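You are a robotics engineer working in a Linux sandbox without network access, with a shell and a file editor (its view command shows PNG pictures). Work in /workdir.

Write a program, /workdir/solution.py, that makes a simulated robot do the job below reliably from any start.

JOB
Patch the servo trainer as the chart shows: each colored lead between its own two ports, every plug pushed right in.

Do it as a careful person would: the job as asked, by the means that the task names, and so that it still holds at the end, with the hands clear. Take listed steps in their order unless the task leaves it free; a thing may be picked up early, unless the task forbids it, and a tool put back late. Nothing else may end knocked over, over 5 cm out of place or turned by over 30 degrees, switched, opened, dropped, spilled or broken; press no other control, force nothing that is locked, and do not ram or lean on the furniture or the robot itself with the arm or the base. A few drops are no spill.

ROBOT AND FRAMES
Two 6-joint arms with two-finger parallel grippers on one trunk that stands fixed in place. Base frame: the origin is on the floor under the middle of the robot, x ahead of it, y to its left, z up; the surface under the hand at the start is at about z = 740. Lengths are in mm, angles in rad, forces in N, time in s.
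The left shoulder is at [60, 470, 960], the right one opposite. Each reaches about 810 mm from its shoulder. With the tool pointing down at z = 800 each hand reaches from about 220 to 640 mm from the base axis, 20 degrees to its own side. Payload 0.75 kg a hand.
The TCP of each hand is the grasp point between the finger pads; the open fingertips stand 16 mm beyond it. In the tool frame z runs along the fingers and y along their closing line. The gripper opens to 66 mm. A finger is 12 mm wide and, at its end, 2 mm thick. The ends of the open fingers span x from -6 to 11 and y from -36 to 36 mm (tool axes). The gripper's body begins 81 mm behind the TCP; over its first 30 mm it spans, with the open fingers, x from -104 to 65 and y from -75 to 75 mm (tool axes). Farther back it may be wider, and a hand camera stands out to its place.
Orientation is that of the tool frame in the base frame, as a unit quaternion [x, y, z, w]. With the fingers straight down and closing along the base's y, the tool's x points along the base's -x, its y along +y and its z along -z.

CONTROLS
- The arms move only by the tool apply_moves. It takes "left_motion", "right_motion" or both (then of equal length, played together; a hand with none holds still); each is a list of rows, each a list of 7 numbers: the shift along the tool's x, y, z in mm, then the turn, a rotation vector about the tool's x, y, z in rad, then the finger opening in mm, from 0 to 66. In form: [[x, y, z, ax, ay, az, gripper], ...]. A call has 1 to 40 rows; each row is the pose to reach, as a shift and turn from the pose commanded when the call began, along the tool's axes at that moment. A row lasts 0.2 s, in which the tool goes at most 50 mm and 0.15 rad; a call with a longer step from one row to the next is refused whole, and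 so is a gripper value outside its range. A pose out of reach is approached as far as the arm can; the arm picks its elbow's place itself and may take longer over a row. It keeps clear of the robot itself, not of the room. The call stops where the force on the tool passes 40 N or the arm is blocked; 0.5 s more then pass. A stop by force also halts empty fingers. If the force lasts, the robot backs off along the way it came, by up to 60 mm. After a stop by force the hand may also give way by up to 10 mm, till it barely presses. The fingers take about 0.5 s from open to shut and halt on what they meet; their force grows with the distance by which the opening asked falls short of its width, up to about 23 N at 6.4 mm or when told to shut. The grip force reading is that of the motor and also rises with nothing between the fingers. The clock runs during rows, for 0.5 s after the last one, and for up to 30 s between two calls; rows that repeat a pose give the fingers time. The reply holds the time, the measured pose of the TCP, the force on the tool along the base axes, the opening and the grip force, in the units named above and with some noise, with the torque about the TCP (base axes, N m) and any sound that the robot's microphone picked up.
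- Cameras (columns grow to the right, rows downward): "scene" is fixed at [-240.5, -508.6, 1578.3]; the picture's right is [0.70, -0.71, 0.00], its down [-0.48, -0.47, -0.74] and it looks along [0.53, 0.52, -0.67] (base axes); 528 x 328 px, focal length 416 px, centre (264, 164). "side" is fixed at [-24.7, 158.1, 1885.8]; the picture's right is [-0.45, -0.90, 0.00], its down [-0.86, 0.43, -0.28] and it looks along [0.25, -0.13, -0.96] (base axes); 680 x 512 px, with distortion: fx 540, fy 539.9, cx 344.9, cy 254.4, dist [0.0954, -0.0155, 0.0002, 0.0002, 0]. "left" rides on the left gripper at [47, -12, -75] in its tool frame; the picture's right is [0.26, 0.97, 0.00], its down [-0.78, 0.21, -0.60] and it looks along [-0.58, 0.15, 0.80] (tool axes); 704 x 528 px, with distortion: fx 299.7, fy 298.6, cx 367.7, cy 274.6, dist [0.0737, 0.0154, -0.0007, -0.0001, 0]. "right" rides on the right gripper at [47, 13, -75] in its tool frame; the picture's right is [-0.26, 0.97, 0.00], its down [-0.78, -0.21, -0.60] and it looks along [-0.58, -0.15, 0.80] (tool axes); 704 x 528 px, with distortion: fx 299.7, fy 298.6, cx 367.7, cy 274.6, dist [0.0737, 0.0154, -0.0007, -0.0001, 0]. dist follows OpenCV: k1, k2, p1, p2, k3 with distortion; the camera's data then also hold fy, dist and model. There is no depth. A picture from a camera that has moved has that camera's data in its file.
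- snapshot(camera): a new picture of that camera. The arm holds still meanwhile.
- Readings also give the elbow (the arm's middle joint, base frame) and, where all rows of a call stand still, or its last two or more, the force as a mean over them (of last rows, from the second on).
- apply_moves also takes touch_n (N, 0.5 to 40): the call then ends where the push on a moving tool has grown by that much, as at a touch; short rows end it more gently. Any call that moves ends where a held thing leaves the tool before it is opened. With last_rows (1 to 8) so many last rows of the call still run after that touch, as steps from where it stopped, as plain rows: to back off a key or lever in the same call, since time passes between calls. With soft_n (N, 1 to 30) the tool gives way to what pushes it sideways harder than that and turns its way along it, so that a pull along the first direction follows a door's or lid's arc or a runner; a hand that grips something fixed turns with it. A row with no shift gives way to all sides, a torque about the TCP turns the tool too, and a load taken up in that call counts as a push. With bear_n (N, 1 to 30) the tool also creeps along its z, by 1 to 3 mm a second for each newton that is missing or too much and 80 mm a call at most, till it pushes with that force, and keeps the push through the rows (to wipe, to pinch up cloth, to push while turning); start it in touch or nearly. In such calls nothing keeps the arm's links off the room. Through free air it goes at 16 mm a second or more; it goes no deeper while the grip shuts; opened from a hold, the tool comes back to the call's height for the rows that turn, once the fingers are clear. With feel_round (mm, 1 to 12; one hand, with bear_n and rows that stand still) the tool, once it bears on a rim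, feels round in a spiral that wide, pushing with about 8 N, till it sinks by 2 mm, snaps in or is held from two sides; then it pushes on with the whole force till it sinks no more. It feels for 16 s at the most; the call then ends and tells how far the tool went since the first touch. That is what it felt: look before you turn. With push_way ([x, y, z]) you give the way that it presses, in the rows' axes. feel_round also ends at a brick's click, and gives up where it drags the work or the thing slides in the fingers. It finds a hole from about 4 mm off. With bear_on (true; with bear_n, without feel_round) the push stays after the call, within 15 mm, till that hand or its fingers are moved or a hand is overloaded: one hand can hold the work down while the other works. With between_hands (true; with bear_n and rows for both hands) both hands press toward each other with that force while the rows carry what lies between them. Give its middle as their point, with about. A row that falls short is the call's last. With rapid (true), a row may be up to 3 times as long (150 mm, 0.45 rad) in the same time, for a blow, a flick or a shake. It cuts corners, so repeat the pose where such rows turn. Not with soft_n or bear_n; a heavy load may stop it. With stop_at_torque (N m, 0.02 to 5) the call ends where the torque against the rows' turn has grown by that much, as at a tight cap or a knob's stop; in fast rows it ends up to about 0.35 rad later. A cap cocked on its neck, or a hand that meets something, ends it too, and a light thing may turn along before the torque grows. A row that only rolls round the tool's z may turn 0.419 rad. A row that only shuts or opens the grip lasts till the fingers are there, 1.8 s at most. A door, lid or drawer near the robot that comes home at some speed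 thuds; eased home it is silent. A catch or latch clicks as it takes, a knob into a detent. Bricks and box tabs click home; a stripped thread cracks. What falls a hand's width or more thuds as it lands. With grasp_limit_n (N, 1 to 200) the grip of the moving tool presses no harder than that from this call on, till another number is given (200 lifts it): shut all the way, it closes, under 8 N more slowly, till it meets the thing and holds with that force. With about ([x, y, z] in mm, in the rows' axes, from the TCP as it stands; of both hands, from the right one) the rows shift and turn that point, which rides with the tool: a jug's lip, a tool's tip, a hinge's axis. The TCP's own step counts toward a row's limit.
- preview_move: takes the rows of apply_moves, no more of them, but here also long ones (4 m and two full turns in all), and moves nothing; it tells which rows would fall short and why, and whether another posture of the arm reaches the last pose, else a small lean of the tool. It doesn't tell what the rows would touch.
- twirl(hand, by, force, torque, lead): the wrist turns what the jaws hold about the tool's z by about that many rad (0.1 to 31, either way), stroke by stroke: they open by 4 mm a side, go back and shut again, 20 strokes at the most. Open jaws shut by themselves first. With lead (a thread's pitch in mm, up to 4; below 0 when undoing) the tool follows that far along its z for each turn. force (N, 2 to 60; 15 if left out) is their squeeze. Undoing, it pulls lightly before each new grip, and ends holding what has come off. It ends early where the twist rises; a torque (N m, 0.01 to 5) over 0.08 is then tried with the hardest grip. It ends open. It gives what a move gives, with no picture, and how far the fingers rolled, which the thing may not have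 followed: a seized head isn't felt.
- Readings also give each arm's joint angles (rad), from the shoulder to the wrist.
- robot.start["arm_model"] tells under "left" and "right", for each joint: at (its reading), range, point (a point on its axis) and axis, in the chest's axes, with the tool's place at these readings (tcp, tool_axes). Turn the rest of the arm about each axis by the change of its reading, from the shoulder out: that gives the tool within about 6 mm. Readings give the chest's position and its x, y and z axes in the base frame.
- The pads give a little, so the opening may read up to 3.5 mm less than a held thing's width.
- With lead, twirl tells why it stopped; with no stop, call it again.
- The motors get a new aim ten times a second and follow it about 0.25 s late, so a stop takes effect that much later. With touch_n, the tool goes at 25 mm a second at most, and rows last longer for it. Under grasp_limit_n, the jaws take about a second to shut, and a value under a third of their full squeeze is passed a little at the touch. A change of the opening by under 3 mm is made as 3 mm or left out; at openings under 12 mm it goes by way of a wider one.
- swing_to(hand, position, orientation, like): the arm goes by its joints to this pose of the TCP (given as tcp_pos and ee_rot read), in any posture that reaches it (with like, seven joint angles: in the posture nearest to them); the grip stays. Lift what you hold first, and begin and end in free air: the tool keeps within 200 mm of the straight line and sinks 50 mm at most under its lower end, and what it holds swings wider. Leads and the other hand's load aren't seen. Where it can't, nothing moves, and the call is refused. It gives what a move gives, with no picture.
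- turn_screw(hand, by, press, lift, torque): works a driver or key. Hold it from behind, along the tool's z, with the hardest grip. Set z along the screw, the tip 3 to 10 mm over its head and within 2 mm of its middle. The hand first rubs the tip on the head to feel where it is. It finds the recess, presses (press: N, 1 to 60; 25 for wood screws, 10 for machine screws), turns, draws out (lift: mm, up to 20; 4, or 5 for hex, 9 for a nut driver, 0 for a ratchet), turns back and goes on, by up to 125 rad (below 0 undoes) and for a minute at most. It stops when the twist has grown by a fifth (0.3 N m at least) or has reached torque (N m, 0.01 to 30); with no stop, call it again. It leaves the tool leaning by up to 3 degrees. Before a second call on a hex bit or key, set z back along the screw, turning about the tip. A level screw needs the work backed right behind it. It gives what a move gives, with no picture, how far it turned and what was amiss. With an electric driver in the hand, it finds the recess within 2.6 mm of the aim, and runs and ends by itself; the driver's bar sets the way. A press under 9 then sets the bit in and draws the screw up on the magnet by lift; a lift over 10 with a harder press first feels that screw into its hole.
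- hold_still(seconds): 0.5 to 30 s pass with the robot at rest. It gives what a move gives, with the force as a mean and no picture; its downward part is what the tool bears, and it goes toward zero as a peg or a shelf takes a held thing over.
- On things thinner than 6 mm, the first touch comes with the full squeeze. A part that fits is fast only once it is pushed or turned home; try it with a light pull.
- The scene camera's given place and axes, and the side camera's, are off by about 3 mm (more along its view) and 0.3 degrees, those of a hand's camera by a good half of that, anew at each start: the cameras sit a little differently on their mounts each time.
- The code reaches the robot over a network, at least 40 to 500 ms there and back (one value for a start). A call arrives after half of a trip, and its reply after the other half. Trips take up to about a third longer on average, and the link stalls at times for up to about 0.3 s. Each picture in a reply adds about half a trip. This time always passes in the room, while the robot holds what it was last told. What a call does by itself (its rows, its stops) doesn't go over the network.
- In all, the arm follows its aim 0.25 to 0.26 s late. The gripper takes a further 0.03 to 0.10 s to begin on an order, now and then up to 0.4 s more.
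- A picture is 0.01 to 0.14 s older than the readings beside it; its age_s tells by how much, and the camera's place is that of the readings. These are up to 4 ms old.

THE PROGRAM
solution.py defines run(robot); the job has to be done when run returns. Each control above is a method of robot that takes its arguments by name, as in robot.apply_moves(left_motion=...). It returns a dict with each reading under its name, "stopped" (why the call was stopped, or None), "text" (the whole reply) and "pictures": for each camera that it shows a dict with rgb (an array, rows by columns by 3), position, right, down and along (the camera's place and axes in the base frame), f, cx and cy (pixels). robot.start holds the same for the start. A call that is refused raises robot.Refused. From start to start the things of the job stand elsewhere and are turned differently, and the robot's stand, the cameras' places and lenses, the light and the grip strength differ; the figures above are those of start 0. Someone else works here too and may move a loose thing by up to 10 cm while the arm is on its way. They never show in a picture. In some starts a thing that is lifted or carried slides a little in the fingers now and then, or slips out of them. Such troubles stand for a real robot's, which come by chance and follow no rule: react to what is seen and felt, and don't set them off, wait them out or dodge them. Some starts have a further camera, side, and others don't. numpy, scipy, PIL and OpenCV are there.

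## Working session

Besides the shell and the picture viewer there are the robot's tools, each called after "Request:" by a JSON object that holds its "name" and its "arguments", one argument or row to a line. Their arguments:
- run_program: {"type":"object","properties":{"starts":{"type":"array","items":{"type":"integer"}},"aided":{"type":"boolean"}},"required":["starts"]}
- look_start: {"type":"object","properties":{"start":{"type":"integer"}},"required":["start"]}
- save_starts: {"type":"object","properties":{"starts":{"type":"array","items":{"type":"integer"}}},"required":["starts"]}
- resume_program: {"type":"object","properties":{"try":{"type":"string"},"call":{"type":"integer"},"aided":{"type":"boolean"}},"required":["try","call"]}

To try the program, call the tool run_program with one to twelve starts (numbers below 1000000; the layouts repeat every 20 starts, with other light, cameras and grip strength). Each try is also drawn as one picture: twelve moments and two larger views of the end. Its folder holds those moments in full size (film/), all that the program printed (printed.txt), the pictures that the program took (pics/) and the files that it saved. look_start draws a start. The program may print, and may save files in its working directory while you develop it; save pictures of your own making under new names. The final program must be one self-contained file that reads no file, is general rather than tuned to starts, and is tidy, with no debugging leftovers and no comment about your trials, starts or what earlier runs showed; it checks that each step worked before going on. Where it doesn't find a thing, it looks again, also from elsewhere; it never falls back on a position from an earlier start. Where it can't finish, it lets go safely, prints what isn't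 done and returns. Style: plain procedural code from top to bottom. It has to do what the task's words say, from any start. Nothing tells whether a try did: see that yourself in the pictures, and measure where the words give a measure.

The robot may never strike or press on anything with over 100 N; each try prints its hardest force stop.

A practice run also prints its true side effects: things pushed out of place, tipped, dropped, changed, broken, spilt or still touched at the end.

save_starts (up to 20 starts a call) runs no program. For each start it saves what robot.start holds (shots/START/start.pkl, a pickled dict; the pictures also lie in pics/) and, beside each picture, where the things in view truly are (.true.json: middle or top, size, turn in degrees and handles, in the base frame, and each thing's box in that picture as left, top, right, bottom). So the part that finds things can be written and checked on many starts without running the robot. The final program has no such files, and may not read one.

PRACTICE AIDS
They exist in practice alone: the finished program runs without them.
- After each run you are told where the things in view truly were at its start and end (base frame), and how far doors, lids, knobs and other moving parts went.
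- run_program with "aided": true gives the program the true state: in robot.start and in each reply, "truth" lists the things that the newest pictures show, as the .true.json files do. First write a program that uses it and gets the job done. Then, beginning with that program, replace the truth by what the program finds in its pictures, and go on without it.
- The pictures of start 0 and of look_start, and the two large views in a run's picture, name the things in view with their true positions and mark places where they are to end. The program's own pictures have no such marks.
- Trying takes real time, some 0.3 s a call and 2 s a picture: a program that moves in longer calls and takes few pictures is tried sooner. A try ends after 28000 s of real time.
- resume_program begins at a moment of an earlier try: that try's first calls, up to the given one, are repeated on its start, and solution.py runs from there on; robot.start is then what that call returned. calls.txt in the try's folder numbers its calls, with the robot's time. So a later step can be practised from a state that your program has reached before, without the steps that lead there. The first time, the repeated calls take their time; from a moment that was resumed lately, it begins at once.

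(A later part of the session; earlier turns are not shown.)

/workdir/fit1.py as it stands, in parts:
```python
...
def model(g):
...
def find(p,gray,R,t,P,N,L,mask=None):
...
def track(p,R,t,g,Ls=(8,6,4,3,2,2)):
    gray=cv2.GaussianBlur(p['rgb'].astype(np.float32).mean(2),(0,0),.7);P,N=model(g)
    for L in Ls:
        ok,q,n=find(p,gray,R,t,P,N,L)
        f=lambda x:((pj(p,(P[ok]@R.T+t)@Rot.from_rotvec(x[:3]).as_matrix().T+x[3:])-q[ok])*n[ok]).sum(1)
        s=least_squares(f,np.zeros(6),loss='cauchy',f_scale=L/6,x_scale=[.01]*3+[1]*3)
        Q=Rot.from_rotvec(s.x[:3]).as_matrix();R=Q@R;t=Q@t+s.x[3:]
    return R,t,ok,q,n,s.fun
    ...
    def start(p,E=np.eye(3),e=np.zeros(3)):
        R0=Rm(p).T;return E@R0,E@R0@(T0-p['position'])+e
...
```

Request:
{"name": "run_program", "arguments": {
  "starts": [0,7]
}}

```text
start 0: the program ran to its end; ended at 188 s after 158 calls; force stops 0; side effects: none; picture: runs/003_start0/film.png
truly, at the start (base frame, mm): red lead middle [226.0, 364.0, 743.0]; red plug middle [236.0, 517.0, 747.0], turned 167.0 degrees; red plug middle [214.0, 212.0, 747.0], turned 6.0 degrees; yellow lead middle [396.0, -269.0, 743.0]; yellow plug middle [408.0, -117.0, 747.0], turned 166.0 degrees; yellow plug middle [386.0, -422.0, 747.0], turned 166.0 degrees; blue lead middle [297.0, -177.0, 743.0]; blue plug middle [286.0, -24.0, 747.0], turned 177.0 degrees; blue plug middle [317.0, -329.0, 747.0], turned 14.0 degrees; black lead middle [288.0, 334.0, 743.0]; black plug middle [298.0, 487.0, 747.0], turned 3.0 degrees; black plug middle [269.0, 182.0, 747.0], turned 166.0 degrees; green lead middle [413.0, -57.0, 743.0]; green plug middle [394.0, 205.0, 747.0], turned 175.0 degrees; green plug middle [434.0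, -320.0, 747.0], turned 175.0 degrees; orange lead middle [373.0, 47.0, 743.0]
truly, at the end (base frame, mm): red lead middle [226.0, 364.0, 743.0]; red plug middle [236.0, 517.0, 747.0], turned 167.0 degrees; red plug middle [214.0, 212.0, 747.0], turned 6.0 degrees; yellow lead middle [396.0, -269.0, 743.0]; yellow plug middle [408.0, -117.0, 747.0], turned 166.0 degrees; yellow plug middle [386.0, -422.0, 747.0], turned 166.0 degrees; blue lead middle [297.0, -177.0, 743.0]; blue plug middle [286.0, -24.0, 747.0], turned 177.0 degrees; blue plug middle [317.0, -329.0, 747.0], turned 14.0 degrees; black lead middle [288.0, 334.0, 743.0]; black plug middle [298.0, 487.0, 747.0], turned 3.0 degrees; black plug middle [269.0, 182.0, 747.0], turned 166.0 degrees; green lead middle [413.0, -57.0, 743.0]; green plug middle [394.0, 205.0, 747.0], turned 175.0 degrees; green plug middle [434.0, -320.0, 747.0], turned 175.0 degrees; orange lead middle [373.0, 47.0, 743.0]
/workdir/runs/003_start0 2
time: 1.6
left_tcp_pos: [300.7, 448.4, 995.1]
left_ee_rot: [-0.001, 1.0, 0.001, -0.012]
left_ft_force: [7.9, -1.8, 2.1]
left_moment: [-0.01, 0.24, 0.03]
left_opening: 66.1
left_grip_force: 0.1
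left_jo None
time: 3.2
left_tcp_pos: [300.1, 448.6, 994.5]
left_ee_rot: [-0.002, 1.0, 0.001, -0.013]
left_ft_force: [7.6, -1.6, 2.2]
left_moment: [-0.02, 0.23, 0.04]
left_opening: 66.1
left_grip_force: 0.0
left_jo None
47.60404300689697
122.65382671356201
right hand would fall short: row 1 (row 1: the arm is stretched; short by 209.0 mm and 0.0 rad; no clear posture reaches the last pose from here)

start 7: the program ran to its end; ended at 181 s after 158 calls; force stops 0; side effects: none; picture: runs/003_start7/film.png
truly, at the start (base frame, mm): red lead middle [217.0, 277.0, 743.0]; red plug middle [198.0, 429.0, 747.0], turned 178.0 degrees; red plug middle [234.0, 125.0, 747.0], turned 16.0 degrees; yellow lead middle [358.0, -229.0, 743.0]; yellow plug middle [400.0, -82.0, 747.0], turned 156.0 degrees; yellow plug middle [314.0, -376.0, 747.0], turned 17.0 degrees; blue lead middle [209.0, -134.0, 743.0]; blue plug middle [201.0, 19.0, 747.0], turned 176.0 degrees; blue plug middle [225.0, -286.0, 747.0], turned 13.0 degrees; black lead middle [283.0, 361.0, 743.0]; black plug middle [282.0, 514.0, 747.0], turned 7.0 degrees; black plug middle [275.0, 208.0, 747.0], turned 170.0 degrees; green lead middle [314.0, 67.0, 743.0]; green plug middle [315.0, 330.0, 747.0], turned 170.0 degrees; green plug middle [314.0, -196.0, 747.0], turned 171.0 degrees; orange lead middle [409.0, 158.0, 743.0]
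truly, at the end (base frame, mm): red lead middle [217.0, 277.0, 743.0]; red plug middle [198.0, 429.0, 747.0], turned 178.0 degrees; red plug middle [234.0, 125.0, 747.0], turned 16.0 degrees; yellow lead middle [358.0, -229.0, 743.0]; yellow plug middle [400.0, -82.0, 747.0], turned 156.0 degrees; yellow plug middle [314.0, -376.0, 747.0], turned 17.0 degrees; blue lead middle [209.0, -134.0, 743.0]; blue plug middle [201.0, 19.0, 747.0], turned 176.0 degrees; blue plug middle [225.0, -286.0, 747.0], turned 13.0 degrees; black lead middle [283.0, 361.0, 743.0]; black plug middle [282.0, 514.0, 747.0], turned 7.0 degrees; black plug middle [275.0, 208.0, 747.0], turned 170.0 degrees; green lead middle [314.0, 67.0, 743.0]; green plug middle [315.0, 330.0, 747.0], turned 170.0 degrees; green plug middle [314.0, -196.0, 747.0], turned 171.0 degrees; orange lead middle [409.0, 158.0, 743.0]
/workdir/runs/003_start7 2
time: 1.6
left_tcp_pos: [301.4, 449.1, 995.8]
left_ee_rot: [-0.001, 1.0, 0.0, -0.011]
left_ft_force: [7.6, -1.6, 2.0]
left_moment: [0.04, 0.21, 0.03]
left_opening: 66.0
left_grip_force: 0.1
left_joint None
time: 3.3
left_tcp_pos: [300.5, 450.1, 995.2]
left_ee_rot: [0.0, 1.0, 0.0, -0.011]
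left_ft_force: [7.4, -0.8, 2.0]
left_moment: [0.02, 0.24, 0.0]
left_opening: 66.0
left_grip_force: 0.0
left_joint ang None
45.96436357498169
117.70238089561462
right hand would fall short: row 1 (row 1: the arm is stretched; short by 207.0 mm and 0.0 rad; no clear posture reaches the last pose from here)
```

```bash
cd /workdir; ls runs; cat runs/003_start0/printed.txt
```

```text
002_start0
003_start0
003_start7
/workdir/runs/003_start0 2
time: 1.6
left_tcp_pos: [300.7, 448.4, 995.1]
left_ee_rot: [-0.001, 1.0, 0.001, -0.012]
left_ft_force: [7.9, -1.8, 2.1]
left_moment: [-0.01, 0.24, 0.03]
left_opening: 66.1
left_grip_force: 0.1
left_jo None
time: 3.2
left_tcp_pos: [300.1, 448.6, 994.5]
left_ee_rot: [-0.002, 1.0, 0.001, -0.013]
left_ft_force: [7.6, -1.6, 2.2]
left_moment: [-0.02, 0.23, 0.04]
left_opening: 66.1
left_grip_force: 0.0
left_jo None
47.60404300689697
122.65382671356201
right hand would fall short: row 1 (row 1: the arm is stretched; short by 209.0 mm and 0.0 rad; no clear posture reaches the last pose from here)
```

```bash
cd /workdir; cat > kin.py <<'E'
import numpy as np,pickle
from scipy.spatial.transform import Rotation as Rot
J6=[0,1,3,4,5,6]
def mk(start,h):
    m=start['arm_model'][h];c=np.array(start['chest position'])
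    ax=np.array(m['axis'])[J6];ax/=np.linalg.norm(ax,axis=1)[:,None]
    return dict(at=np.array(m['at'])[J6],pt=np.array(m['point'])[J6]+c,ax=ax,tcp=np.array(m['tcp'])+c,R=Rot.from_matrix(np.array(m['tool_axes']).T).as_matrix(),rng=np.array(m['range'])[J6])
def fk(m,q):
    R=np.eye(3);t=np.zeros(3);A=[];P=[]
    Q=Rot.from_rotvec(m['ax']*(q-m['at'])[:,None]).as_matrix()
    for i in range(6):
        A.append(R@m['ax'][i]);P.append(R@m['pt'][i]+t)
        t=t+R@(m['pt'][i]-Q[i]@m['pt'][i]);R=R@Q[i]
    p=R@m['tcp']+t;A=np.array(A);P=np.array(P)
    return p,R@m['R'],np.vstack([np.cross(A,p-P).T,A.T]),P
def ik(m,p,R,q):
    q=q.copy()
    for _ in range(30):
        a,B,J,_=fk(m,q);e=np.r_[p-a,Rot.from_matrix(R@B.T).as_rotvec()]
        d=np.linalg.solve(J,e);q+=d*min(1,.3/max(abs(d).max(),1e-9))
        if abs(d).max()<1e-6:break
    return q
E
python3 -c "
from kin import *
np.set_printoptions(suppress=True,linewidth=200,precision=1)
for st in (0,7):
  s=pickle.load(open(f'shots/{st}/start.pkl','rb'));L=pickle.load(open(f'runs/003_start{st}/log.pkl','rb'))
  M={h:mk(s,h) for h in('left','right')}
  E=[];T=[];FE=[]
  for k,(kind,h,c,r) in enumerate(L):
    if kind!='go':continue
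    q=np.array(r[h+'_joint angles'])[J6];p,R,J,_=fk(M[h],q)
    Rr=Rot.from_quat(r[h+'_ee_rot']).as_matrix()
    qr=ik(M[h],np.array(r[h+'_tcp_pos']),Rr,q)
    qc=ik(M[h],*c,q);F=np.r_[r[h+'_ft_force'],np.array(r[h+'_moment'])*1000]
    tau=J.T@F/1000;E.append(qc-q);T.append(tau);FE.append(np.r_[p-r[h+'_tcp_pos'],np.degrees(Rot.from_matrix(R@Rr.T).as_rotvec())])
    if st==0 and (k<23 or 43<k<65): print(c[0],np.array(r[h+'_tcp_pos']),F[:3],((qc-q)*1000).round(),tau.round(2)*10)
  E=np.array(E);T=np.array(T);print('fk err',np.std(FE,0).round(2)*10,np.mean(FE,0).round(2)*10)
  for j in range(6):
    a=np.polyfit(E[:,j],T[:,j],1);print(j,'kp %.1f off %.2f res %.2f'%(a[0],a[1],np.std(T[:,j]-np.polyval(a,E[:,j]))),np.percentile(E[:,j]*1000,[2,15,50,85,98]))
"
```

```text
[ 372. -100.  870.] [ 370.2 -101.2  866.9] [-0.8 -2.1  4.1] [ 0. -5. -2. -4. -3. -3.] [ -4.2 -16.   -3.1  -1.5   5.1   0.2]
[ 374. -100.  870.] [ 371.2 -102.2  865.1] [-5.2 -6.9  1.8] [-2. -5. -7. -3. -2. -6.] [-3.2  0.  24.4  2.6 16.8  0.6]
[ 376. -100.  870.] [ 372.4 -103.1  864.2] [-5.2 -8.5  1.2] [ -2.  -4. -13.  -2.  -1.  -6.] [-7.9  3.9 30.4  1.9 19.4  0.3]
[ 378. -100.  870.] [ 375.  -103.1  863.6] [-6.6 -8.1  0.6] [ -2.  -8. -11.  -0.  -0.  -5.] [-1.   7.1 33.5  3.6 19.4 -0.3]
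[ 380. -100.  870.] [ 376.3 -103.   863.3] [ -7.1 -10.5   0.9] [ -3.  -7. -12.   1.   0.  -7.] [-6.4  7.1 39.5  2.6 23.3 -0.5]
[ 383. -100.  870.] [ 379.6 -103.3  863.2] [-7.5 -9.9 -0.6] [ -2.  -7. -14.   1.   2.  -7.] [-3.6 12.7 41.6  4.2 21.7  0.1]
[ 386. -100.  870.] [ 382.9 -102.9  863.4] [ -7.5 -10.8  -0.3] [ -1.  -7. -12.  -0.   2.  -6.] [-6.4 12.1 43.2  3.  23.3 -0.4]
[ 390. -100.  870.] [ 387.1 -103.3  863.6] [ -7.5 -10.4  -0.2] [ -1.  -5. -13.   0.   4.  -5.] [-5.4 11.3 41.6  3.1 22.6 -0.5]
[ 388. -100.  870.] [ 387.3 -103.1  863.7] [-5.4 -6.4  0. ] [ 3. -8. -7. -1.  1. -1.] [-0.5  6.1 26.1  2.9 13.9 -0. ]
[ 386. -100.  870.] [ 386.3 -102.2  863.6] [-0.6 -1.2  1.8] [  4. -12.  -0.  -2.  -0.   1.] [-1.3 -8.1 -1.5 -0.6  1.5 -0.1]
[ 384. -100.  870.] [ 384.5 -101.1  863.1] [3.8 3.9 1. ] [  3. -17.   4.  -4.  -2.   1.] [ -0.7 -10.9 -21.9  -3.3 -11.3  -0.4]
[ 382. -100.  870.] [ 382.2 -100.7  861.9] [3.8 5.2 1.2] [  2. -20.   6.  -5.  -3.   0.] [  3.  -12.8 -25.9  -2.2 -13.5   0. ]
[ 380. -100.  870.] [ 380.  -101.2  860.7] [ 4.5  4.9 -0.4] [  3. -24.   7.  -4.  -4.   2.] [ -1.5  -3.8 -20.3  -2.3 -11.4   0.4]
[ 378. -100.  870.] [ 376.5 -102.4  858.1] [ 6.2  6.9 -0.2] [  1. -27.   1.  -3.  -4.  -0.] [ -1.2  -6.6 -28.9  -4.  -15.4  -0.2]
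[ 376. -100.  870.] [ 374.5 -102.3  856.7] [ 6.3  8.  -0.2] [  2. -28.   3.  -5.  -5.  -0.] [  1.2  -8.3 -33.   -3.1 -18.1   0.5]
[ 374. -100.  870.] [ 372.8 -102.7  855.5] [6.5 8.1 0. ] [  1. -31.   4.  -5.  -6.   1.] [  0.8  -8.8 -33.6  -3.8 -17.7   0. ]
[ 372. -100.  870.] [ 370.5 -103.4  853.7] [ 6.9  9.2 -1.5] [  2. -34.   2.  -4.  -3.   1.] [  1.9  -3.1 -33.4  -2.9 -19.4   0.8]
[ 370. -100.  870.] [ 368.7 -103.2  853.2] [ 6.4  9.8 -2.3] [  2. -37.   4.  -5.  -4.   1.] [  6.   -0.2 -32.6  -1.7 -20.8   0.3]
[ 367. -100.  870.] [ 365.8 -103.9  851.3] [ 8.2 10.4 -2.7] [  5. -42.   5.  -5.  -5.   2.] [  1.1  -0.1 -36.8  -3.4 -23.1   0.4]
[ 364. -100.  870.] [ 362.8 -103.6  850.1] [ 8.2 11.1 -2.4] [  3. -46.   7.  -5.  -4.   4.] [  2.8  -1.9 -39.5  -3.8 -24.    0.2]
[ 361. -100.  870.] [ 359.3 -103.8  850.6] [ 6.9 10.6 -2.8] [  2. -43.   4.  -6.  -5.   2.] [  5.3   1.5 -34.2  -1.6 -21.8   0.5]
[ 370. -100.  872.] [ 365.9 -106.7  854.3] [-3.  -5.2 -3.5] [  1. -28. -18.   0.   4.  -6.] [-4.2 20.7 28.6  2.7 10.  -0.1]
[ 370. -100.  874.] [ 365.7 -107.1  854.7] [-2.2 -2.9 -4.9] [  1. -31. -18.   2.   4.  -8.] [-0.1 24.7 24.3  3.3  5.4 -0.1]
[ 370. -100.  876.] [ 366.2 -106.7  856.1] [-2.9 -4.5 -4.4] [  1. -32. -17.   1.   4.  -7.] [-2.7 23.9 28.6  3.1  8.8  0.2]
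[ 370. -100.  878.] [ 366.1 -106.9  856.6] [-0.8 -1.2 -4.9] [  1. -35. -17.   1.   5.  -8.] [ 0.1 22.3 16.6  2.1  1.2 -0.2]
[ 370. -100.  880.] [ 366.  -107.2  857.5] [-1.8 -1.9 -6.6] [  1. -38. -17.   0.   3.  -7.] [ 1.4 31.5 25.4  3.8  3.6 -0.1]
[ 370. -100.  883.] [ 365.8 -107.3  858.6] [-1.   0.  -5.6] [  1. -43. -16.   2.   4.  -8.] [ 4.1 24.9 15.7  3.4 -0.4  0. ]
[ 370. -100.  886.] [ 365.9 -107.2  861.5] [-0.5 -2.6 -5.8] [  1. -43. -15.  -0.   4.  -5.] [-5.3 27.4 22.6  1.5  3.6 -0.1]
[ 370. -100.  890.] [ 366.3 -106.7  865.5] [-2.  -2.1 -6. ] [  1. -45. -13.  -0.   0.  -5.] [ 2.  28.8 24.7  4.   3.8 -0.5]
[ 370. -100.  888.] [ 366.5 -106.3  866. ] [ 1.   2.2 -4.7] [  1. -42.  -9.  -2.  -3.  -3.] [ 2.7 21.8  7.3  2.1 -2.2 -0.2]
[ 370. -100.  886.] [ 366.9 -105.4  866.3] [ 1.   2.2 -3.3] [  1. -37.  -6.  -3.  -5.  -0.] [ 2.6 15.   3.1  1.6 -2.5 -0. ]
[ 370. -100.  884.] [ 367.  -104.4  866.7] [ 2.7  4.1 -2.5] [  1. -34.  -3.  -5.  -5.   2.] [ 1.9  9.3 -7.3  0.  -7.   0.2]
[ 370. -100.  882.] [ 367.6 -103.6  866.9] [ 1.5  4.2 -0.9] [  1. -30.  -1.  -5.  -7.   3.] [ 6.6  2.3 -9.9  1.5 -6.5  0.2]
[ 370. -100.  880.] [ 368.4 -102.6  867.3] [3.8 5.5 0.4] [  1. -27.   1.  -5.  -5.   2.] [  2.4  -5.6 -21.1  -1.5 -10.5  -0.1]
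[ 370. -100.  878.] [ 368.8 -101.6  867.1] [4.2 6.3 0.4] [  1. -24.   4.  -4.  -5.   1.] [  2.8  -6.9 -24.7  -1.4 -12.6   0.6]
[ 370. -100.  876.] [ 369.3 -101.2  867.3] [2.2 3.6 1.7] [  1. -21.   4.  -4.  -5.   0.] [  2.1 -10.1 -17.3  -0.9  -6.6   0.4]
[ 370. -100.  874.] [ 369.3 -101.   866.9] [2.7 4.6 2.6] [  1. -18.   4.  -5.  -6.   3.] [  3.4 -15.1 -23.4  -1.8  -8.6   0.2]
[ 370. -100.  872.] [ 369.8 -100.3  866.7] [2.9 3.3 3. ] [  1. -15.   6.  -6.  -6.  -1.] [ -1.1 -16.3 -21.5  -2.9  -6.8   0.1]
[ 370. -100.  870.] [ 368.9 -101.   864.7] [3.4 4.7 3.2] [  1. -11.   1.  -3.  -4.  -3.] [  1.1 -18.7 -26.9  -3.   -9.5   0.3]
[ 370. -100.  867.] [ 368.6 -101.1  863.2] [3.3 3.5 3.1] [ 1. -7. -2. -4. -2. -2.] [ -2.  -17.3 -23.1  -3.8  -7.2   0. ]
[ 370. -100.  864.] [ 369.  -100.9  862.4] [0.9 2.3 4.5] [ 1. -4. -0. -5. -3. -1.] [  3.  -21.6 -19.2  -1.4  -3.6   0.2]
[ 370. -100.  861.] [ 369.3 -100.4  859.3] [1.1 1.1 4.4] [ 1. -4.  1. -6. -3.  0.] [ -1.7 -20.6 -16.1  -2.2  -1.7   0.4]
fk err [2.7 2.9 3.3 0.6 0.6 0.7] [-1.2  0.4 -2.4  0.   0.  -0.1]
0 kp -8.5 off -0.01 res 0.68 [-6.8 -2.9  0.9  3.6 21.9]
1 kp -2.5 off 0.30 res 1.08 [-45.8 -41.4 -20.3  -2.8  43.6]
2 kp -49.6 off -0.53 res 2.77 [-108.6  -17.    -2.6    4.     7.2]
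3 kp 3.9 off 0.04 res 0.24 [-7.9 -5.1 -1.9  3.7 25. ]
4 kp 35.8 off -0.15 res 1.71 [-8.2 -5.3  0.1  5.5 41.2]
5 kp 0.3 off 0.01 res 0.04 [-17.5  -6.9  -0.9   2.2  16.2]
fk err [3.  2.9 2.9 0.6 0.5 0.7] [-0.9  0.7 -0.6 -0.1 -0.1  0.1]
0 kp -12.0 off 0.01 res 0.64 [-5.3 -2.7  1.8  4.1 25.4]
1 kp -2.8 off 0.32 res 1.02 [-41.7 -38.  -22.8  -4.2  40.1]
2 kp -34.0 off -0.43 res 2.53 [-119.9  -15.5   -4.6    3.1    7.2]
3 kp 0.2 off 0.03 res 0.22 [-8.  -6.5 -3.1  2.8 27.1]
4 kp 29.6 off -0.21 res 1.45 [-7.8 -5.8  0.2  6.1 59. ]
5 kp -0.2 off 0.00 res 0.04 [-11.4  -2.2   2.5   6.2  21.3]
```

```bash
cd /workdir; python3 -c "
from kin import *
import matplotlib
" 2>&1 | tail -1; python3 -c "
from kin import *
np.set_printoptions(suppress=True,linewidth=200,precision=1)
for st in (0,7):
  s=pickle.load(open(f'shots/{st}/start.pkl','rb'));L=pickle.load(open(f'runs/003_start{st}/log.pkl','rb'))
  M={h:mk(s,h) for h in('left','right')};last={}
  for k,(kind,h,c,r) in enumerate(L):
    if kind=='pic':continue
    q=np.array(r[h+'_joint angles'])[J6]
    q=ik(M[h],np.array(r[h+'_tcp_pos']),Rot.from_quat(r[h+'_ee_rot']).as_matrix(),q);p,R,J,P=fk(M[h],q)
    qc=ik(M[h],*c,q)
    if k>64 and st==0:
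      p0,R0=last[h];w=Rot.from_matrix(c[1]@R0.T).as_rotvec();v=np.linalg.solve(fk(M[h],qc)[2],np.r_[c[0]-p0,w])
      rad=lambda a,b:np.hypot(*(a-b)[:2])
      print(h[0],q.round(2)*100,(v*100).round(),((qc-q)*1000).round(),round(rad(P[4],P[1])),round(rad(p,P[1])),'short' if 'short' in r['text'] else '')
    last[h]=c
" | head -36
```

```text
ModuleNotFoundError: No module named 'matplotlib'
r [ 69.  22. 221. -12.  57.  24.] [ -40.  -16.   39.   34.  -15. -120.] [ -1. -32.   2.  -1.  -3.   2.] 321 351 
r [106.  62. 138. -49. 121. 183.] [  18.   73. -141.   -1.  104.   95.] [ -1.  -2. -19.  -3.   6.  -3.] 496 498 
r [ 85.  31. 198. -12.  87.  99.] [ -27.  -21.   42.   42.  -10. -104.] [ -0. -37.   0.  -1.   6.  -1.] 373 370 
r [116.  41. 164. -34.  85. 165.] [ 27.  25. -50. -35.   8.  68.] [  6.  -1. -15.  -5.   1.  14.] 440 495 
r [ 69.  33. 187.   9.  72.  92.] [-52.   4.   2.  43.  11. -83.] [ -7. -41.   7.   3.   2. -12.] 396 441 
r [107.  55. 148. -15.  72.  86.] [ 29.  37. -62. -17.  13. -21.] [  2.  -7. -14.  -1.  -1.   5.] 477 554 
r [119.  36. 190. -55.  87. 212.] [  7. -14.  31.  -5.  28.  95.] [  1. -41.   8.  -4.  -1.   2.] 392 415 
r [106.  48. 147. -25.  95. 119.] [-12.  25. -60.  35.  24. -91.] [  0.  -5. -12.  -4.  -1.   4.] 470 521 
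r [ 78.   8. 215.  13.  77.  35.] [ -41.  -33.   49.   36.    8. -100.] [ -8. -37.  -0.   4.   6.  -9.] 320 349 
r [125.  52. 147. -51.  86. 109.] [  29.   65. -104.  -48.   40.   27.] [ -3.   1. -24.  -4.   4.  -5.] 474 544 
r [128.  74. 115. -54. 113. 118.] [  2.  26. -39.  -1.  30.   6.] [  0.  -0. -23.  -2.   6.  -1.] 532 571 
r [ 93.  25. 186.  -5.  99.  39.] [-47. -34.  41.  43.  21. -95.] [ -2. -38.   1.  -3.   3.  -0.] 389 398 
r [102.  51. 157. -52.  94. 194.] [  8.  46. -61. -38.  39. 140.] [  3.  -4. -18.  -4.   6.  -2.] 460 500 
r [ 87.  30. 193. -59.  98. 150.] [-17. -22.  35. -15.   3. -41.] [  2. -41.   9.  -7.   4.   1.] 383 397 
r [107. 114.  26. -26. 183. 140.] [   13.  1173. -2361.   -46.  1160.  -257.] [ 10. -13.  -0.  28.  -9.  26.] 593 576 short
r [104.  86. 102. -18. 138. 166.] [ -4. -18.  50.   7. -34.  21.] [  10.   16. -131.   20.   62.   10.] 552 532 
r [107.  21. 217. -57.  61. 122.] [ -1. -54.  93. -53. -66. -31.] [ 23.   2. -57.  28.  21.  -2.] 329 377 
r [ 91.  38. 167. -42. 113. 125.] [-15.  28. -63.   7.  57.  10.] [ 20.  36. -81.  22.  38.  10.] 432 439 
r [ 95.  70. 130. -18. 102. 155.] [  4.  35. -44.  20. -11.  32.] [  20.   46. -106.   16.   40.   19.] 512 538 
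r [113.  74. 122. -45. 111. 140.] [ 16.   5.  -8. -25.   8. -22.] [  12.   49. -126.   22.   55.  -20.] 524 548 
r [ 83.  17. 202. -36.  91. 119.] [-43. -51.  56.  13.  -5. -43.] [ 23.   5. -56.  28.  25.   9.] 353 371 
r [115.  58. 149. -23. 102. 148.] [ 23.  54. -83.  12.  23.  20.] [  15.   47. -107.   19.   41.   12.] 477 490 
r [  2. -35. 215.  -1. 136.   1.] [-180.   -8.  -47.   -0.   75. -203.] [ 59. -20.  -9.   8.   7.  68.] 245 241 
l [ 77.  27. 185. -47. 110. 128.] [ 37.  84. -75. -41.  24.  84.] [ 1. -9.  0. -6. -5.  1.] 393 396 
l [ 76.  37. 196.   9.  60.  69.] [  -3.   22.    3.   97.  -38. -107.] [-5. -2.  1.  4. -7. -6.] 382 425 
l [ 75.  12. 232. -46.  46. 150.] [ -0. -25.  30. -63.   2.  90.] [ -2. -28.   2.   0.  -0.  -1.] 290 347 
l [ 82.  62. 143. -12. 121. 129.] [   4.   64. -115.   18.   88.   -5.] [ 1. -8. -7.  2. -1.  1.] 489 468 
l [106.  57. 162. -27. 122. 158.] [ 26.  -3.  13. -11.   8.  28.] [  4. -42.   1.  -0.   9.  -0.] 456 410 
l [ 85.  26. 201. -42.  89.  85.] [-31. -28.  30.  -2. -34. -89.] [ -2. -37.   1.  -7.  -4.  -1.] 364 375 
l [ 62. -25. 252. -23.  54.  63.] [-40. -53.  42.  57. -23. -72.] [ -6. -26.   2.  12.  -8. -12.] 212 281 
l [ 107.   32.  224. -120.   49.  215.] [ 29.  60. -51. -36.  27.  76.] [  1.   1. -11. -15.   3.  13.] 317 395 
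l [ 79.  44. 177.   2.  84. 127.] [-25.  23. -50.  62.  58. -18.] [ -3.  -2. -12.   4.   3.  -3.] 422 440 
l [101.  49. 150. -53. 107. 137.] [ 18.  10. -26. -50.  20.  -8.] [  2.  -1. -19.  -7.   7.  -0.] 469 502 
l [ 77.  23. 227. -30.  50.  96.] [-38. -11.  60.  47. -50. -87.] [ -3. -33.  -2.  14.   3. -19.] 305 336 
l [121.  37. 181. -59.  87. 143.] [ 31.  30. -64. -18.  43.  16.] [ 5. -5. -9. -8.  2.  8.] 410 451 
l [ 65.  10. 225. -21.  35.  60.] [ -75.  -11.   15.  155.  -26. -213.] [ -9. -31.  -2.  21.  -3. -23.] 303 391 
```

```bash
cd /workdir; cat > cal1.py <<'E'
from fit1 import *
from kin import *
np.set_printoptions(suppress=True,linewidth=200,precision=2)
g=np.array([31.05,-.8,75.7,8.6,80.2,4.95,54.5,31,70,0,0])
M,N=model(g)
def gr(p): return cv2.GaussianBlur(p['rgb'].astype(np.float32).mean(2),(0,0),.7)
st=int(sys.argv[1])
s=pickle.load(open(f'shots/{st}/start.pkl','rb'));L=pickle.load(open(f'runs/003_start{st}/log.pkl','rb'))
pics={h:list(r['pictures'].values())[0] for k,h,c,r in L if k=='pic'}
p=pics['side'];G=gr(p);c=[]
for x in range(450,580,5):
  for y in range(-20,200,5):
    for a in range(-10,11,1):
      if st==0 and (abs(x-474)>10 or abs(y-64)>10 or abs(a)>2):continue
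      if st==7 and (x%10 or a%2):continue
      R=Rm(p).T@Rot.from_euler('z',a,degrees=True).as_matrix();t=Rm(p).T@(np.array([x,y,743.])-p['position'])
      c.append((find(p,G,R,t,M[::3],N[::3],2)[0].sum(),x,y,a,R,t))
c.sort(key=lambda a:-a[0]);print([a[:4] for a in c[:3]])
R,t=max((track(p,*a[4:],g,(4,3,2,2)) for a in c[:5]),key=lambda o:(abs(o[5])<.5).sum())[:2]
T0=Rm(p)@t+p['position'];yaw=Rot.from_matrix(Rm(p)@R).as_euler('ZYX')[0];print(T0,np.degrees(yaw));T0[2]=744;RT=Rot.from_euler('z',yaw).as_matrix()
rng=np.random.default_rng(0);Ds=[];E0={}
for k,(kind,h,c,r) in enumerate(L):
    if kind!='pic' or h not in('left','right'):continue
    p=r['pictures'][h];G=gr(p);R0=Rm(p).T@RT;t0=Rm(p).T@(T0-p['position']);cs=[]
    E,e=E0.get(h,(np.eye(3),np.zeros(3)));sg=.7 if h in E0 else 3
    for j in range(150 if h in E0 else 2500):
        Q=Rot.from_rotvec(np.radians(rng.normal(0,sg,3))).as_matrix();R=Q@E@R0;t=Q@(E@t0+e)+rng.normal(0,3,3)
        cs.append((find(p,G,R,t,M,N,3)[0].sum(),R,t))
    cs.sort(key=lambda a:-a[0])
    o=max((track(p,R,t,g,(6,4,3,2,2)) for _,R,t in cs[:4]),key=lambda o:(abs(o[5])<.5).sum());R,t=o[:2];n=(abs(o[5])<.5).sum()
    E=R@R0.T;e=t-E@t0
    if n>150:E0[h]=(E,e)
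    print(h[0],n,len(o[5]),np.degrees(Rot.from_matrix(E).as_rotvec()),e)
    Ds.append((h,{a:b for a,b in p.items() if a!='rgb'},L[k-1][3],L[k-1][2],o,n))
pickle.dump((T0,RT,Ds),open(f'cal{st}.pkl','wb'))
E
(OMP_NUM_THREADS=1 python3 cal1.py 0 > c0.txt 2>&1 & OMP_NUM_THREADS=1 python3 cal1.py 7 > c7.txt 2>&1; wait); paste c0.txt c7.txt | cut -c1-170 | awk 'NR<14 || (NR>24 && NR<36)'
```

```text
[(np.int64(285), 475, 60, 0), (np.int64(268), 475, 65, 0), (np.int64(230), 470, 60, 0)]	[(np.int64(285), 480, 110, 0), (np.int64(245), 480, 115, 0), (np.int64(206), 480, 
[470.59  62.32 748.25] 0.080496397389795	[476.24 111.1  746.8 ] 0.05927365914480455
r 321 323 [-0.04 -2.16  3.64] [0.76 1.02 0.1 ]	r 240 243 [ 1.42 -0.66 -1.65] [ 1.64 -2.76 -0.07]
r 270 298 [ 1.14 -2.75  2.96] [-0.67  2.6  -0.4 ]	r 134 160 [-0.94 -0.61 -1.3 ] [-0.59  1.19 -3.81]
r 170 173 [ 0.7  -2.25  3.63] [ 0.81  1.22 -1.1 ]	r 115 118 [-0.21 -1.42 -1.72] [ 0.25 -3.17  0.59]
r 359 418 [ 1.22 -2.61  3.35] [ 1.04  4.4  -1.82]	r 272 346 [-0.05  0.06 -1.78] [-4.75  3.21 -1.42]
r 184 192 [ 0.47 -2.44  3.63] [ 0.89  1.99 -0.84]	r 162 172 [ 0.17 -1.23 -1.94] [-1.25 -4.85  0.56]
r 336 359 [ 0.58 -2.11  3.75] [ 0.66  3.29 -1.3 ]	r 295 321 [ 0.5  -0.83 -1.79] [-1.06 -2.72  0.13]
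r 131 150 [ 5.06 -5.95  0.09] [14.04 25.68 -3.36]	r 68 76 [-0.95  0.38 -1.28] [  3.06  -5.48 -11.58]
r 324 355 [ 1.09 -2.25  3.53] [ 0.21  4.16 -1.06]	r 333 354 [-0.37 -1.09 -1.63] [-0.82 -2.04  1.21]
r 358 389 [ 0.34 -1.96  3.68] [ 0.55  2.5  -1.02]	r 273 292 [ 1.33 -0.78 -1.79] [-0.19 -3.   -0.09]
r 473 510 [ 0.76 -2.04  3.73] [-0.09  3.54 -1.49]	r 408 455 [-0.22 -0.99 -1.52] [-0.23 -0.78  0.97]
r 468 498 [ 0.95 -2.11  3.55] [-0.5   3.03 -1.61]	r 380 414 [-0.5  -1.12 -1.29] [-0.67 -0.35  0.59]
l 260 271 [-2.87 -1.04  3.6 ] [-4.01  1.22  1.64]	l 290 297 [ 0.35 -1.04 -2.61] [ -1.05  -6.9  -13.02]
l 285 286 [-0.55 -1.06  4.88] [-0.55 -3.42  2.49]	l 281 282 [-1.39 -0.71 -2.61] [-4.51 -8.33 -9.88]
l 240 244 [-1.52 -2.1   4.43] [-1.37 -2.44  2.34]	l 284 285 [ 0.42 -0.88 -2.8 ] [ -1.2   -5.87 -14.54]
l 351 357 [-3.09 -0.85  3.42] [-1.07 -2.74  2.45]	l 283 290 [ 0.41 -1.22 -2.62] [  0.78  -9.03 -10.03]
l 322 324 [-3.59 -1.67  2.8 ] [-1.26 -1.01  2.71]	l 327 339 [ 1.07 -0.98 -2.48] [  0.73  -9.42 -12.73]
l 308 315 [-1.66 -0.85  4.49] [-1.61  2.92  3.97]	l 318 327 [-0.76 -0.98 -2.61] [ -7.79  -7.23 -12.82]
l 253 256 [-0.14 -1.44  4.74] [-1.35  1.77  3.38]	l 327 339 [-1.4  -0.53 -2.48] [ -7.34  -4.15 -12.06]
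l 162 184 [11.22  1.39  5.45] [-24.37  53.28   0.76]	l 63 88 [ 0.06  3.56 -3.57] [-22.45  -1.98  -7.04]
l 50 104 [ 9.95 -5.24  8.66] [10.76 40.92 -7.84]	l 323 326 [ 0.12 -1.13 -2.82] [ 1.24 -8.01 -9.6 ]
l 119 174 [8.27 1.12 7.04] [-22.11  44.11  12.17]	l 506 536 [ 0.54 -1.06 -2.61] [ -3.45  -6.1  -15.84]
l 113 164 [7.78 0.19 5.9 ] [-7.32 32.9  -7.87]	l 283 286 [-0.83 -0.87 -2.7 ] [ -5.77  -7.83 -11.92]
```

```bash
cd /workdir; cat > cal2.py <<'E'
from fit1 import *
from kin import *
np.set_printoptions(suppress=True,linewidth=200,precision=2)
g=np.array([31.05,-.8,75.7,8.6,80.2,4.95,54.5,31,70,0,0]);M,N=model(g)
for st in (0,7):
  s=pickle.load(open(f'shots/{st}/start.pkl','rb'));T0,RT,Ds=pickle.load(open(f'cal{st}.pkl','rb'))
  for h in ('right','left'):
    m=mk(s,h);data=[]
    for hh,p,r,c,o,n in Ds:
        if hh!=h or n<150 or n<.88*len(o[5]):continue
        R,t=o[:2];E=R@(Rm(p).T@RT).T
        if np.linalg.norm(Rot.from_matrix(E).as_rotvec())>.12:continue
        q=ik(m,np.array(r[h+'_tcp_pos']),Rot.from_quat(r[h+'_ee_rot']).as_matrix(),np.array(r[h+'_joint angles'])[J6])
        Rc=RT@R.T;pc=T0-Rc@t
        pt,Rt,J,P=fk(m,q)
        # gravity torque proxies
        cg=[(2,.5*(P[2]+P[4]),1.),(5,P[4]+.5*(pt-P[4]),1.),(1,.5*(P[1]+P[2]),1.)]
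        tg=np.array([sum(w*J[3:,j]@np.cross(x-P[j],[0,0,-1]) for k,x,w in cg if k>=j) for j in range(6)])/500
        F=np.r_[r[h+'_ft_force'],np.array(r[h+'_moment'])*1000]
        e=ik(m,*c,q)-q
        data.append((q,pt,Rt,J,Rm(p),np.array(p['position']),Rc,pc,tg,e))
    print(st,h,len(data))
    for name,use in (('tool',[0,3]),('joints',[1,3]),('joints+tool',[0,1,3]),('j+t+grav',[0,1,2,3]),('j+t+g+scale',[0,1,2,3,4])):
        A=[];b=[]
        for q,pt,Rt,J,Rp,pp,Rc,pc,tg,e in data:
            sk=lambda v:np.array([[0,-v[2],v[1]],[v[2],0,-v[0]],[-v[1],v[0],0]])
            # true tcp pose from the camera
            dR=Rc@Rp.T;ptt=pc+dR@(pt-pp);w=Rot.from_matrix(dR).as_rotvec()
            B=[np.block([[Rt,np.zeros((3,3))],[np.zeros((3,3)),Rt]]),J,J*tg,np.block([[np.eye(3),-sk(pt-T0)],[np.zeros((3,3)),np.eye(3)]]),J*(q-m['at'])]
            W=np.array([1,1,1,200,200,200])
            A.append(np.hstack([B[i] for i in use])*W[:,None]);b.append(np.r_[ptt-pt,w]*W)
        A=np.vstack(A);b=np.concatenate(b)
        pr=np.concatenate([[np.r_[5,5,5,.1,.1,.1],np.full(6,.03),np.full(6,.03),np.r_[5,5,5,.005,.005,.01],np.full(6,.01)][i] for i in use])
        x=np.linalg.solve(A.T@A+np.diag(.5**2/pr**2),A.T@b);r=(b-A@x).reshape(-1,6)
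        print('  ',name,r.std(0)*[1,1,1,.286,.286,.286])
        if name=='j+t+grav':print('     ',(x*np.where(pr<1,1000,1)).reshape(-1,6).round(1).tolist())
E
python3 cal2.py
```

```text
0 right 17
   tool [0.46 0.48 0.72 0.11 0.3  0.18]
   joints [1.18 0.33 0.52 0.09 0.11 0.12]
   joints+tool [0.25 0.24 0.34 0.08 0.09 0.11]
   j+t+grav [0.25 0.23 0.35 0.08 0.09 0.11]
      [[0.6, 3.3, -0.2, -3.3, -1.2, -54.2], [2.2, 1.1, 5.5, -13.0, 3.9, -4.9], [0.0, 1.0, -2.4, -4.5, 3.9, 0.0], [2.3, 2.0, 1.2, -0.9, -7.8, 1.9]]
   j+t+g+scale [0.24 0.24 0.35 0.08 0.09 0.09]
0 left 16
   tool [2.46 1.1  1.76 0.33 0.99 0.49]
   joints [0.34 0.69 0.35 0.08 0.09 0.09]
   joints+tool [0.18 0.27 0.29 0.05 0.07 0.07]
   j+t+grav [0.18 0.26 0.24 0.05 0.07 0.07]
      [[2.0, 0.2, -1.9, -3.2, 5.6, -20.1], [-16.6, -8.9, -0.2, 48.8, -21.9, 1.8], [0.0, 0.2, 3.4, -3.2, -3.1, 0.0], [-3.5, 4.2, -2.6, -3.0, 0.9, 0.7]]
   j+t+g+scale [0.18 0.25 0.2  0.05 0.07 0.07]
7 right 14
   tool [1.11 1.05 1.4  0.21 0.78 0.41]
   joints [0.41 0.56 0.39 0.09 0.09 0.12]
   joints+tool [0.27 0.39 0.32 0.06 0.08 0.1 ]
   j+t+grav [0.27 0.38 0.31 0.06 0.08 0.1 ]
      [[0.3, -0.7, -3.4, -0.4, -3.3, -7.1], [-8.7, 3.3, 6.6, 24.0, -37.1, -0.6], [0.0, -1.6, 1.9, 7.4, 3.7, 0.0], [1.0, 0.0, 2.4, 0.1, -5.4, 1.4]]
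   j+t+g+scale [0.26 0.28 0.27 0.05 0.07 0.1 ]
7 left 20
   tool [1.84 1.39 1.57 0.35 0.82 0.26]
   joints [1.86 0.6  1.28 0.05 0.17 0.05]
   joints+tool [1.45 0.53 0.93 0.08 0.15 0.06]
   j+t+grav [1.42 0.51 0.94 0.08 0.15 0.06]
      [[-2.4, 4.4, 0.7, -5.8, 2.0, 19.8], [-5.8, 1.1, -4.5, -6.2, 40.8, -1.8], [0.0, -1.6, 8.8, -15.6, -9.6, 0.0], [12.3, -5.3, -1.7, -3.8, -3.0, -8.2]]
   j+t+g+scale [1.38 0.44 0.94 0.07 0.16 0.06]
```

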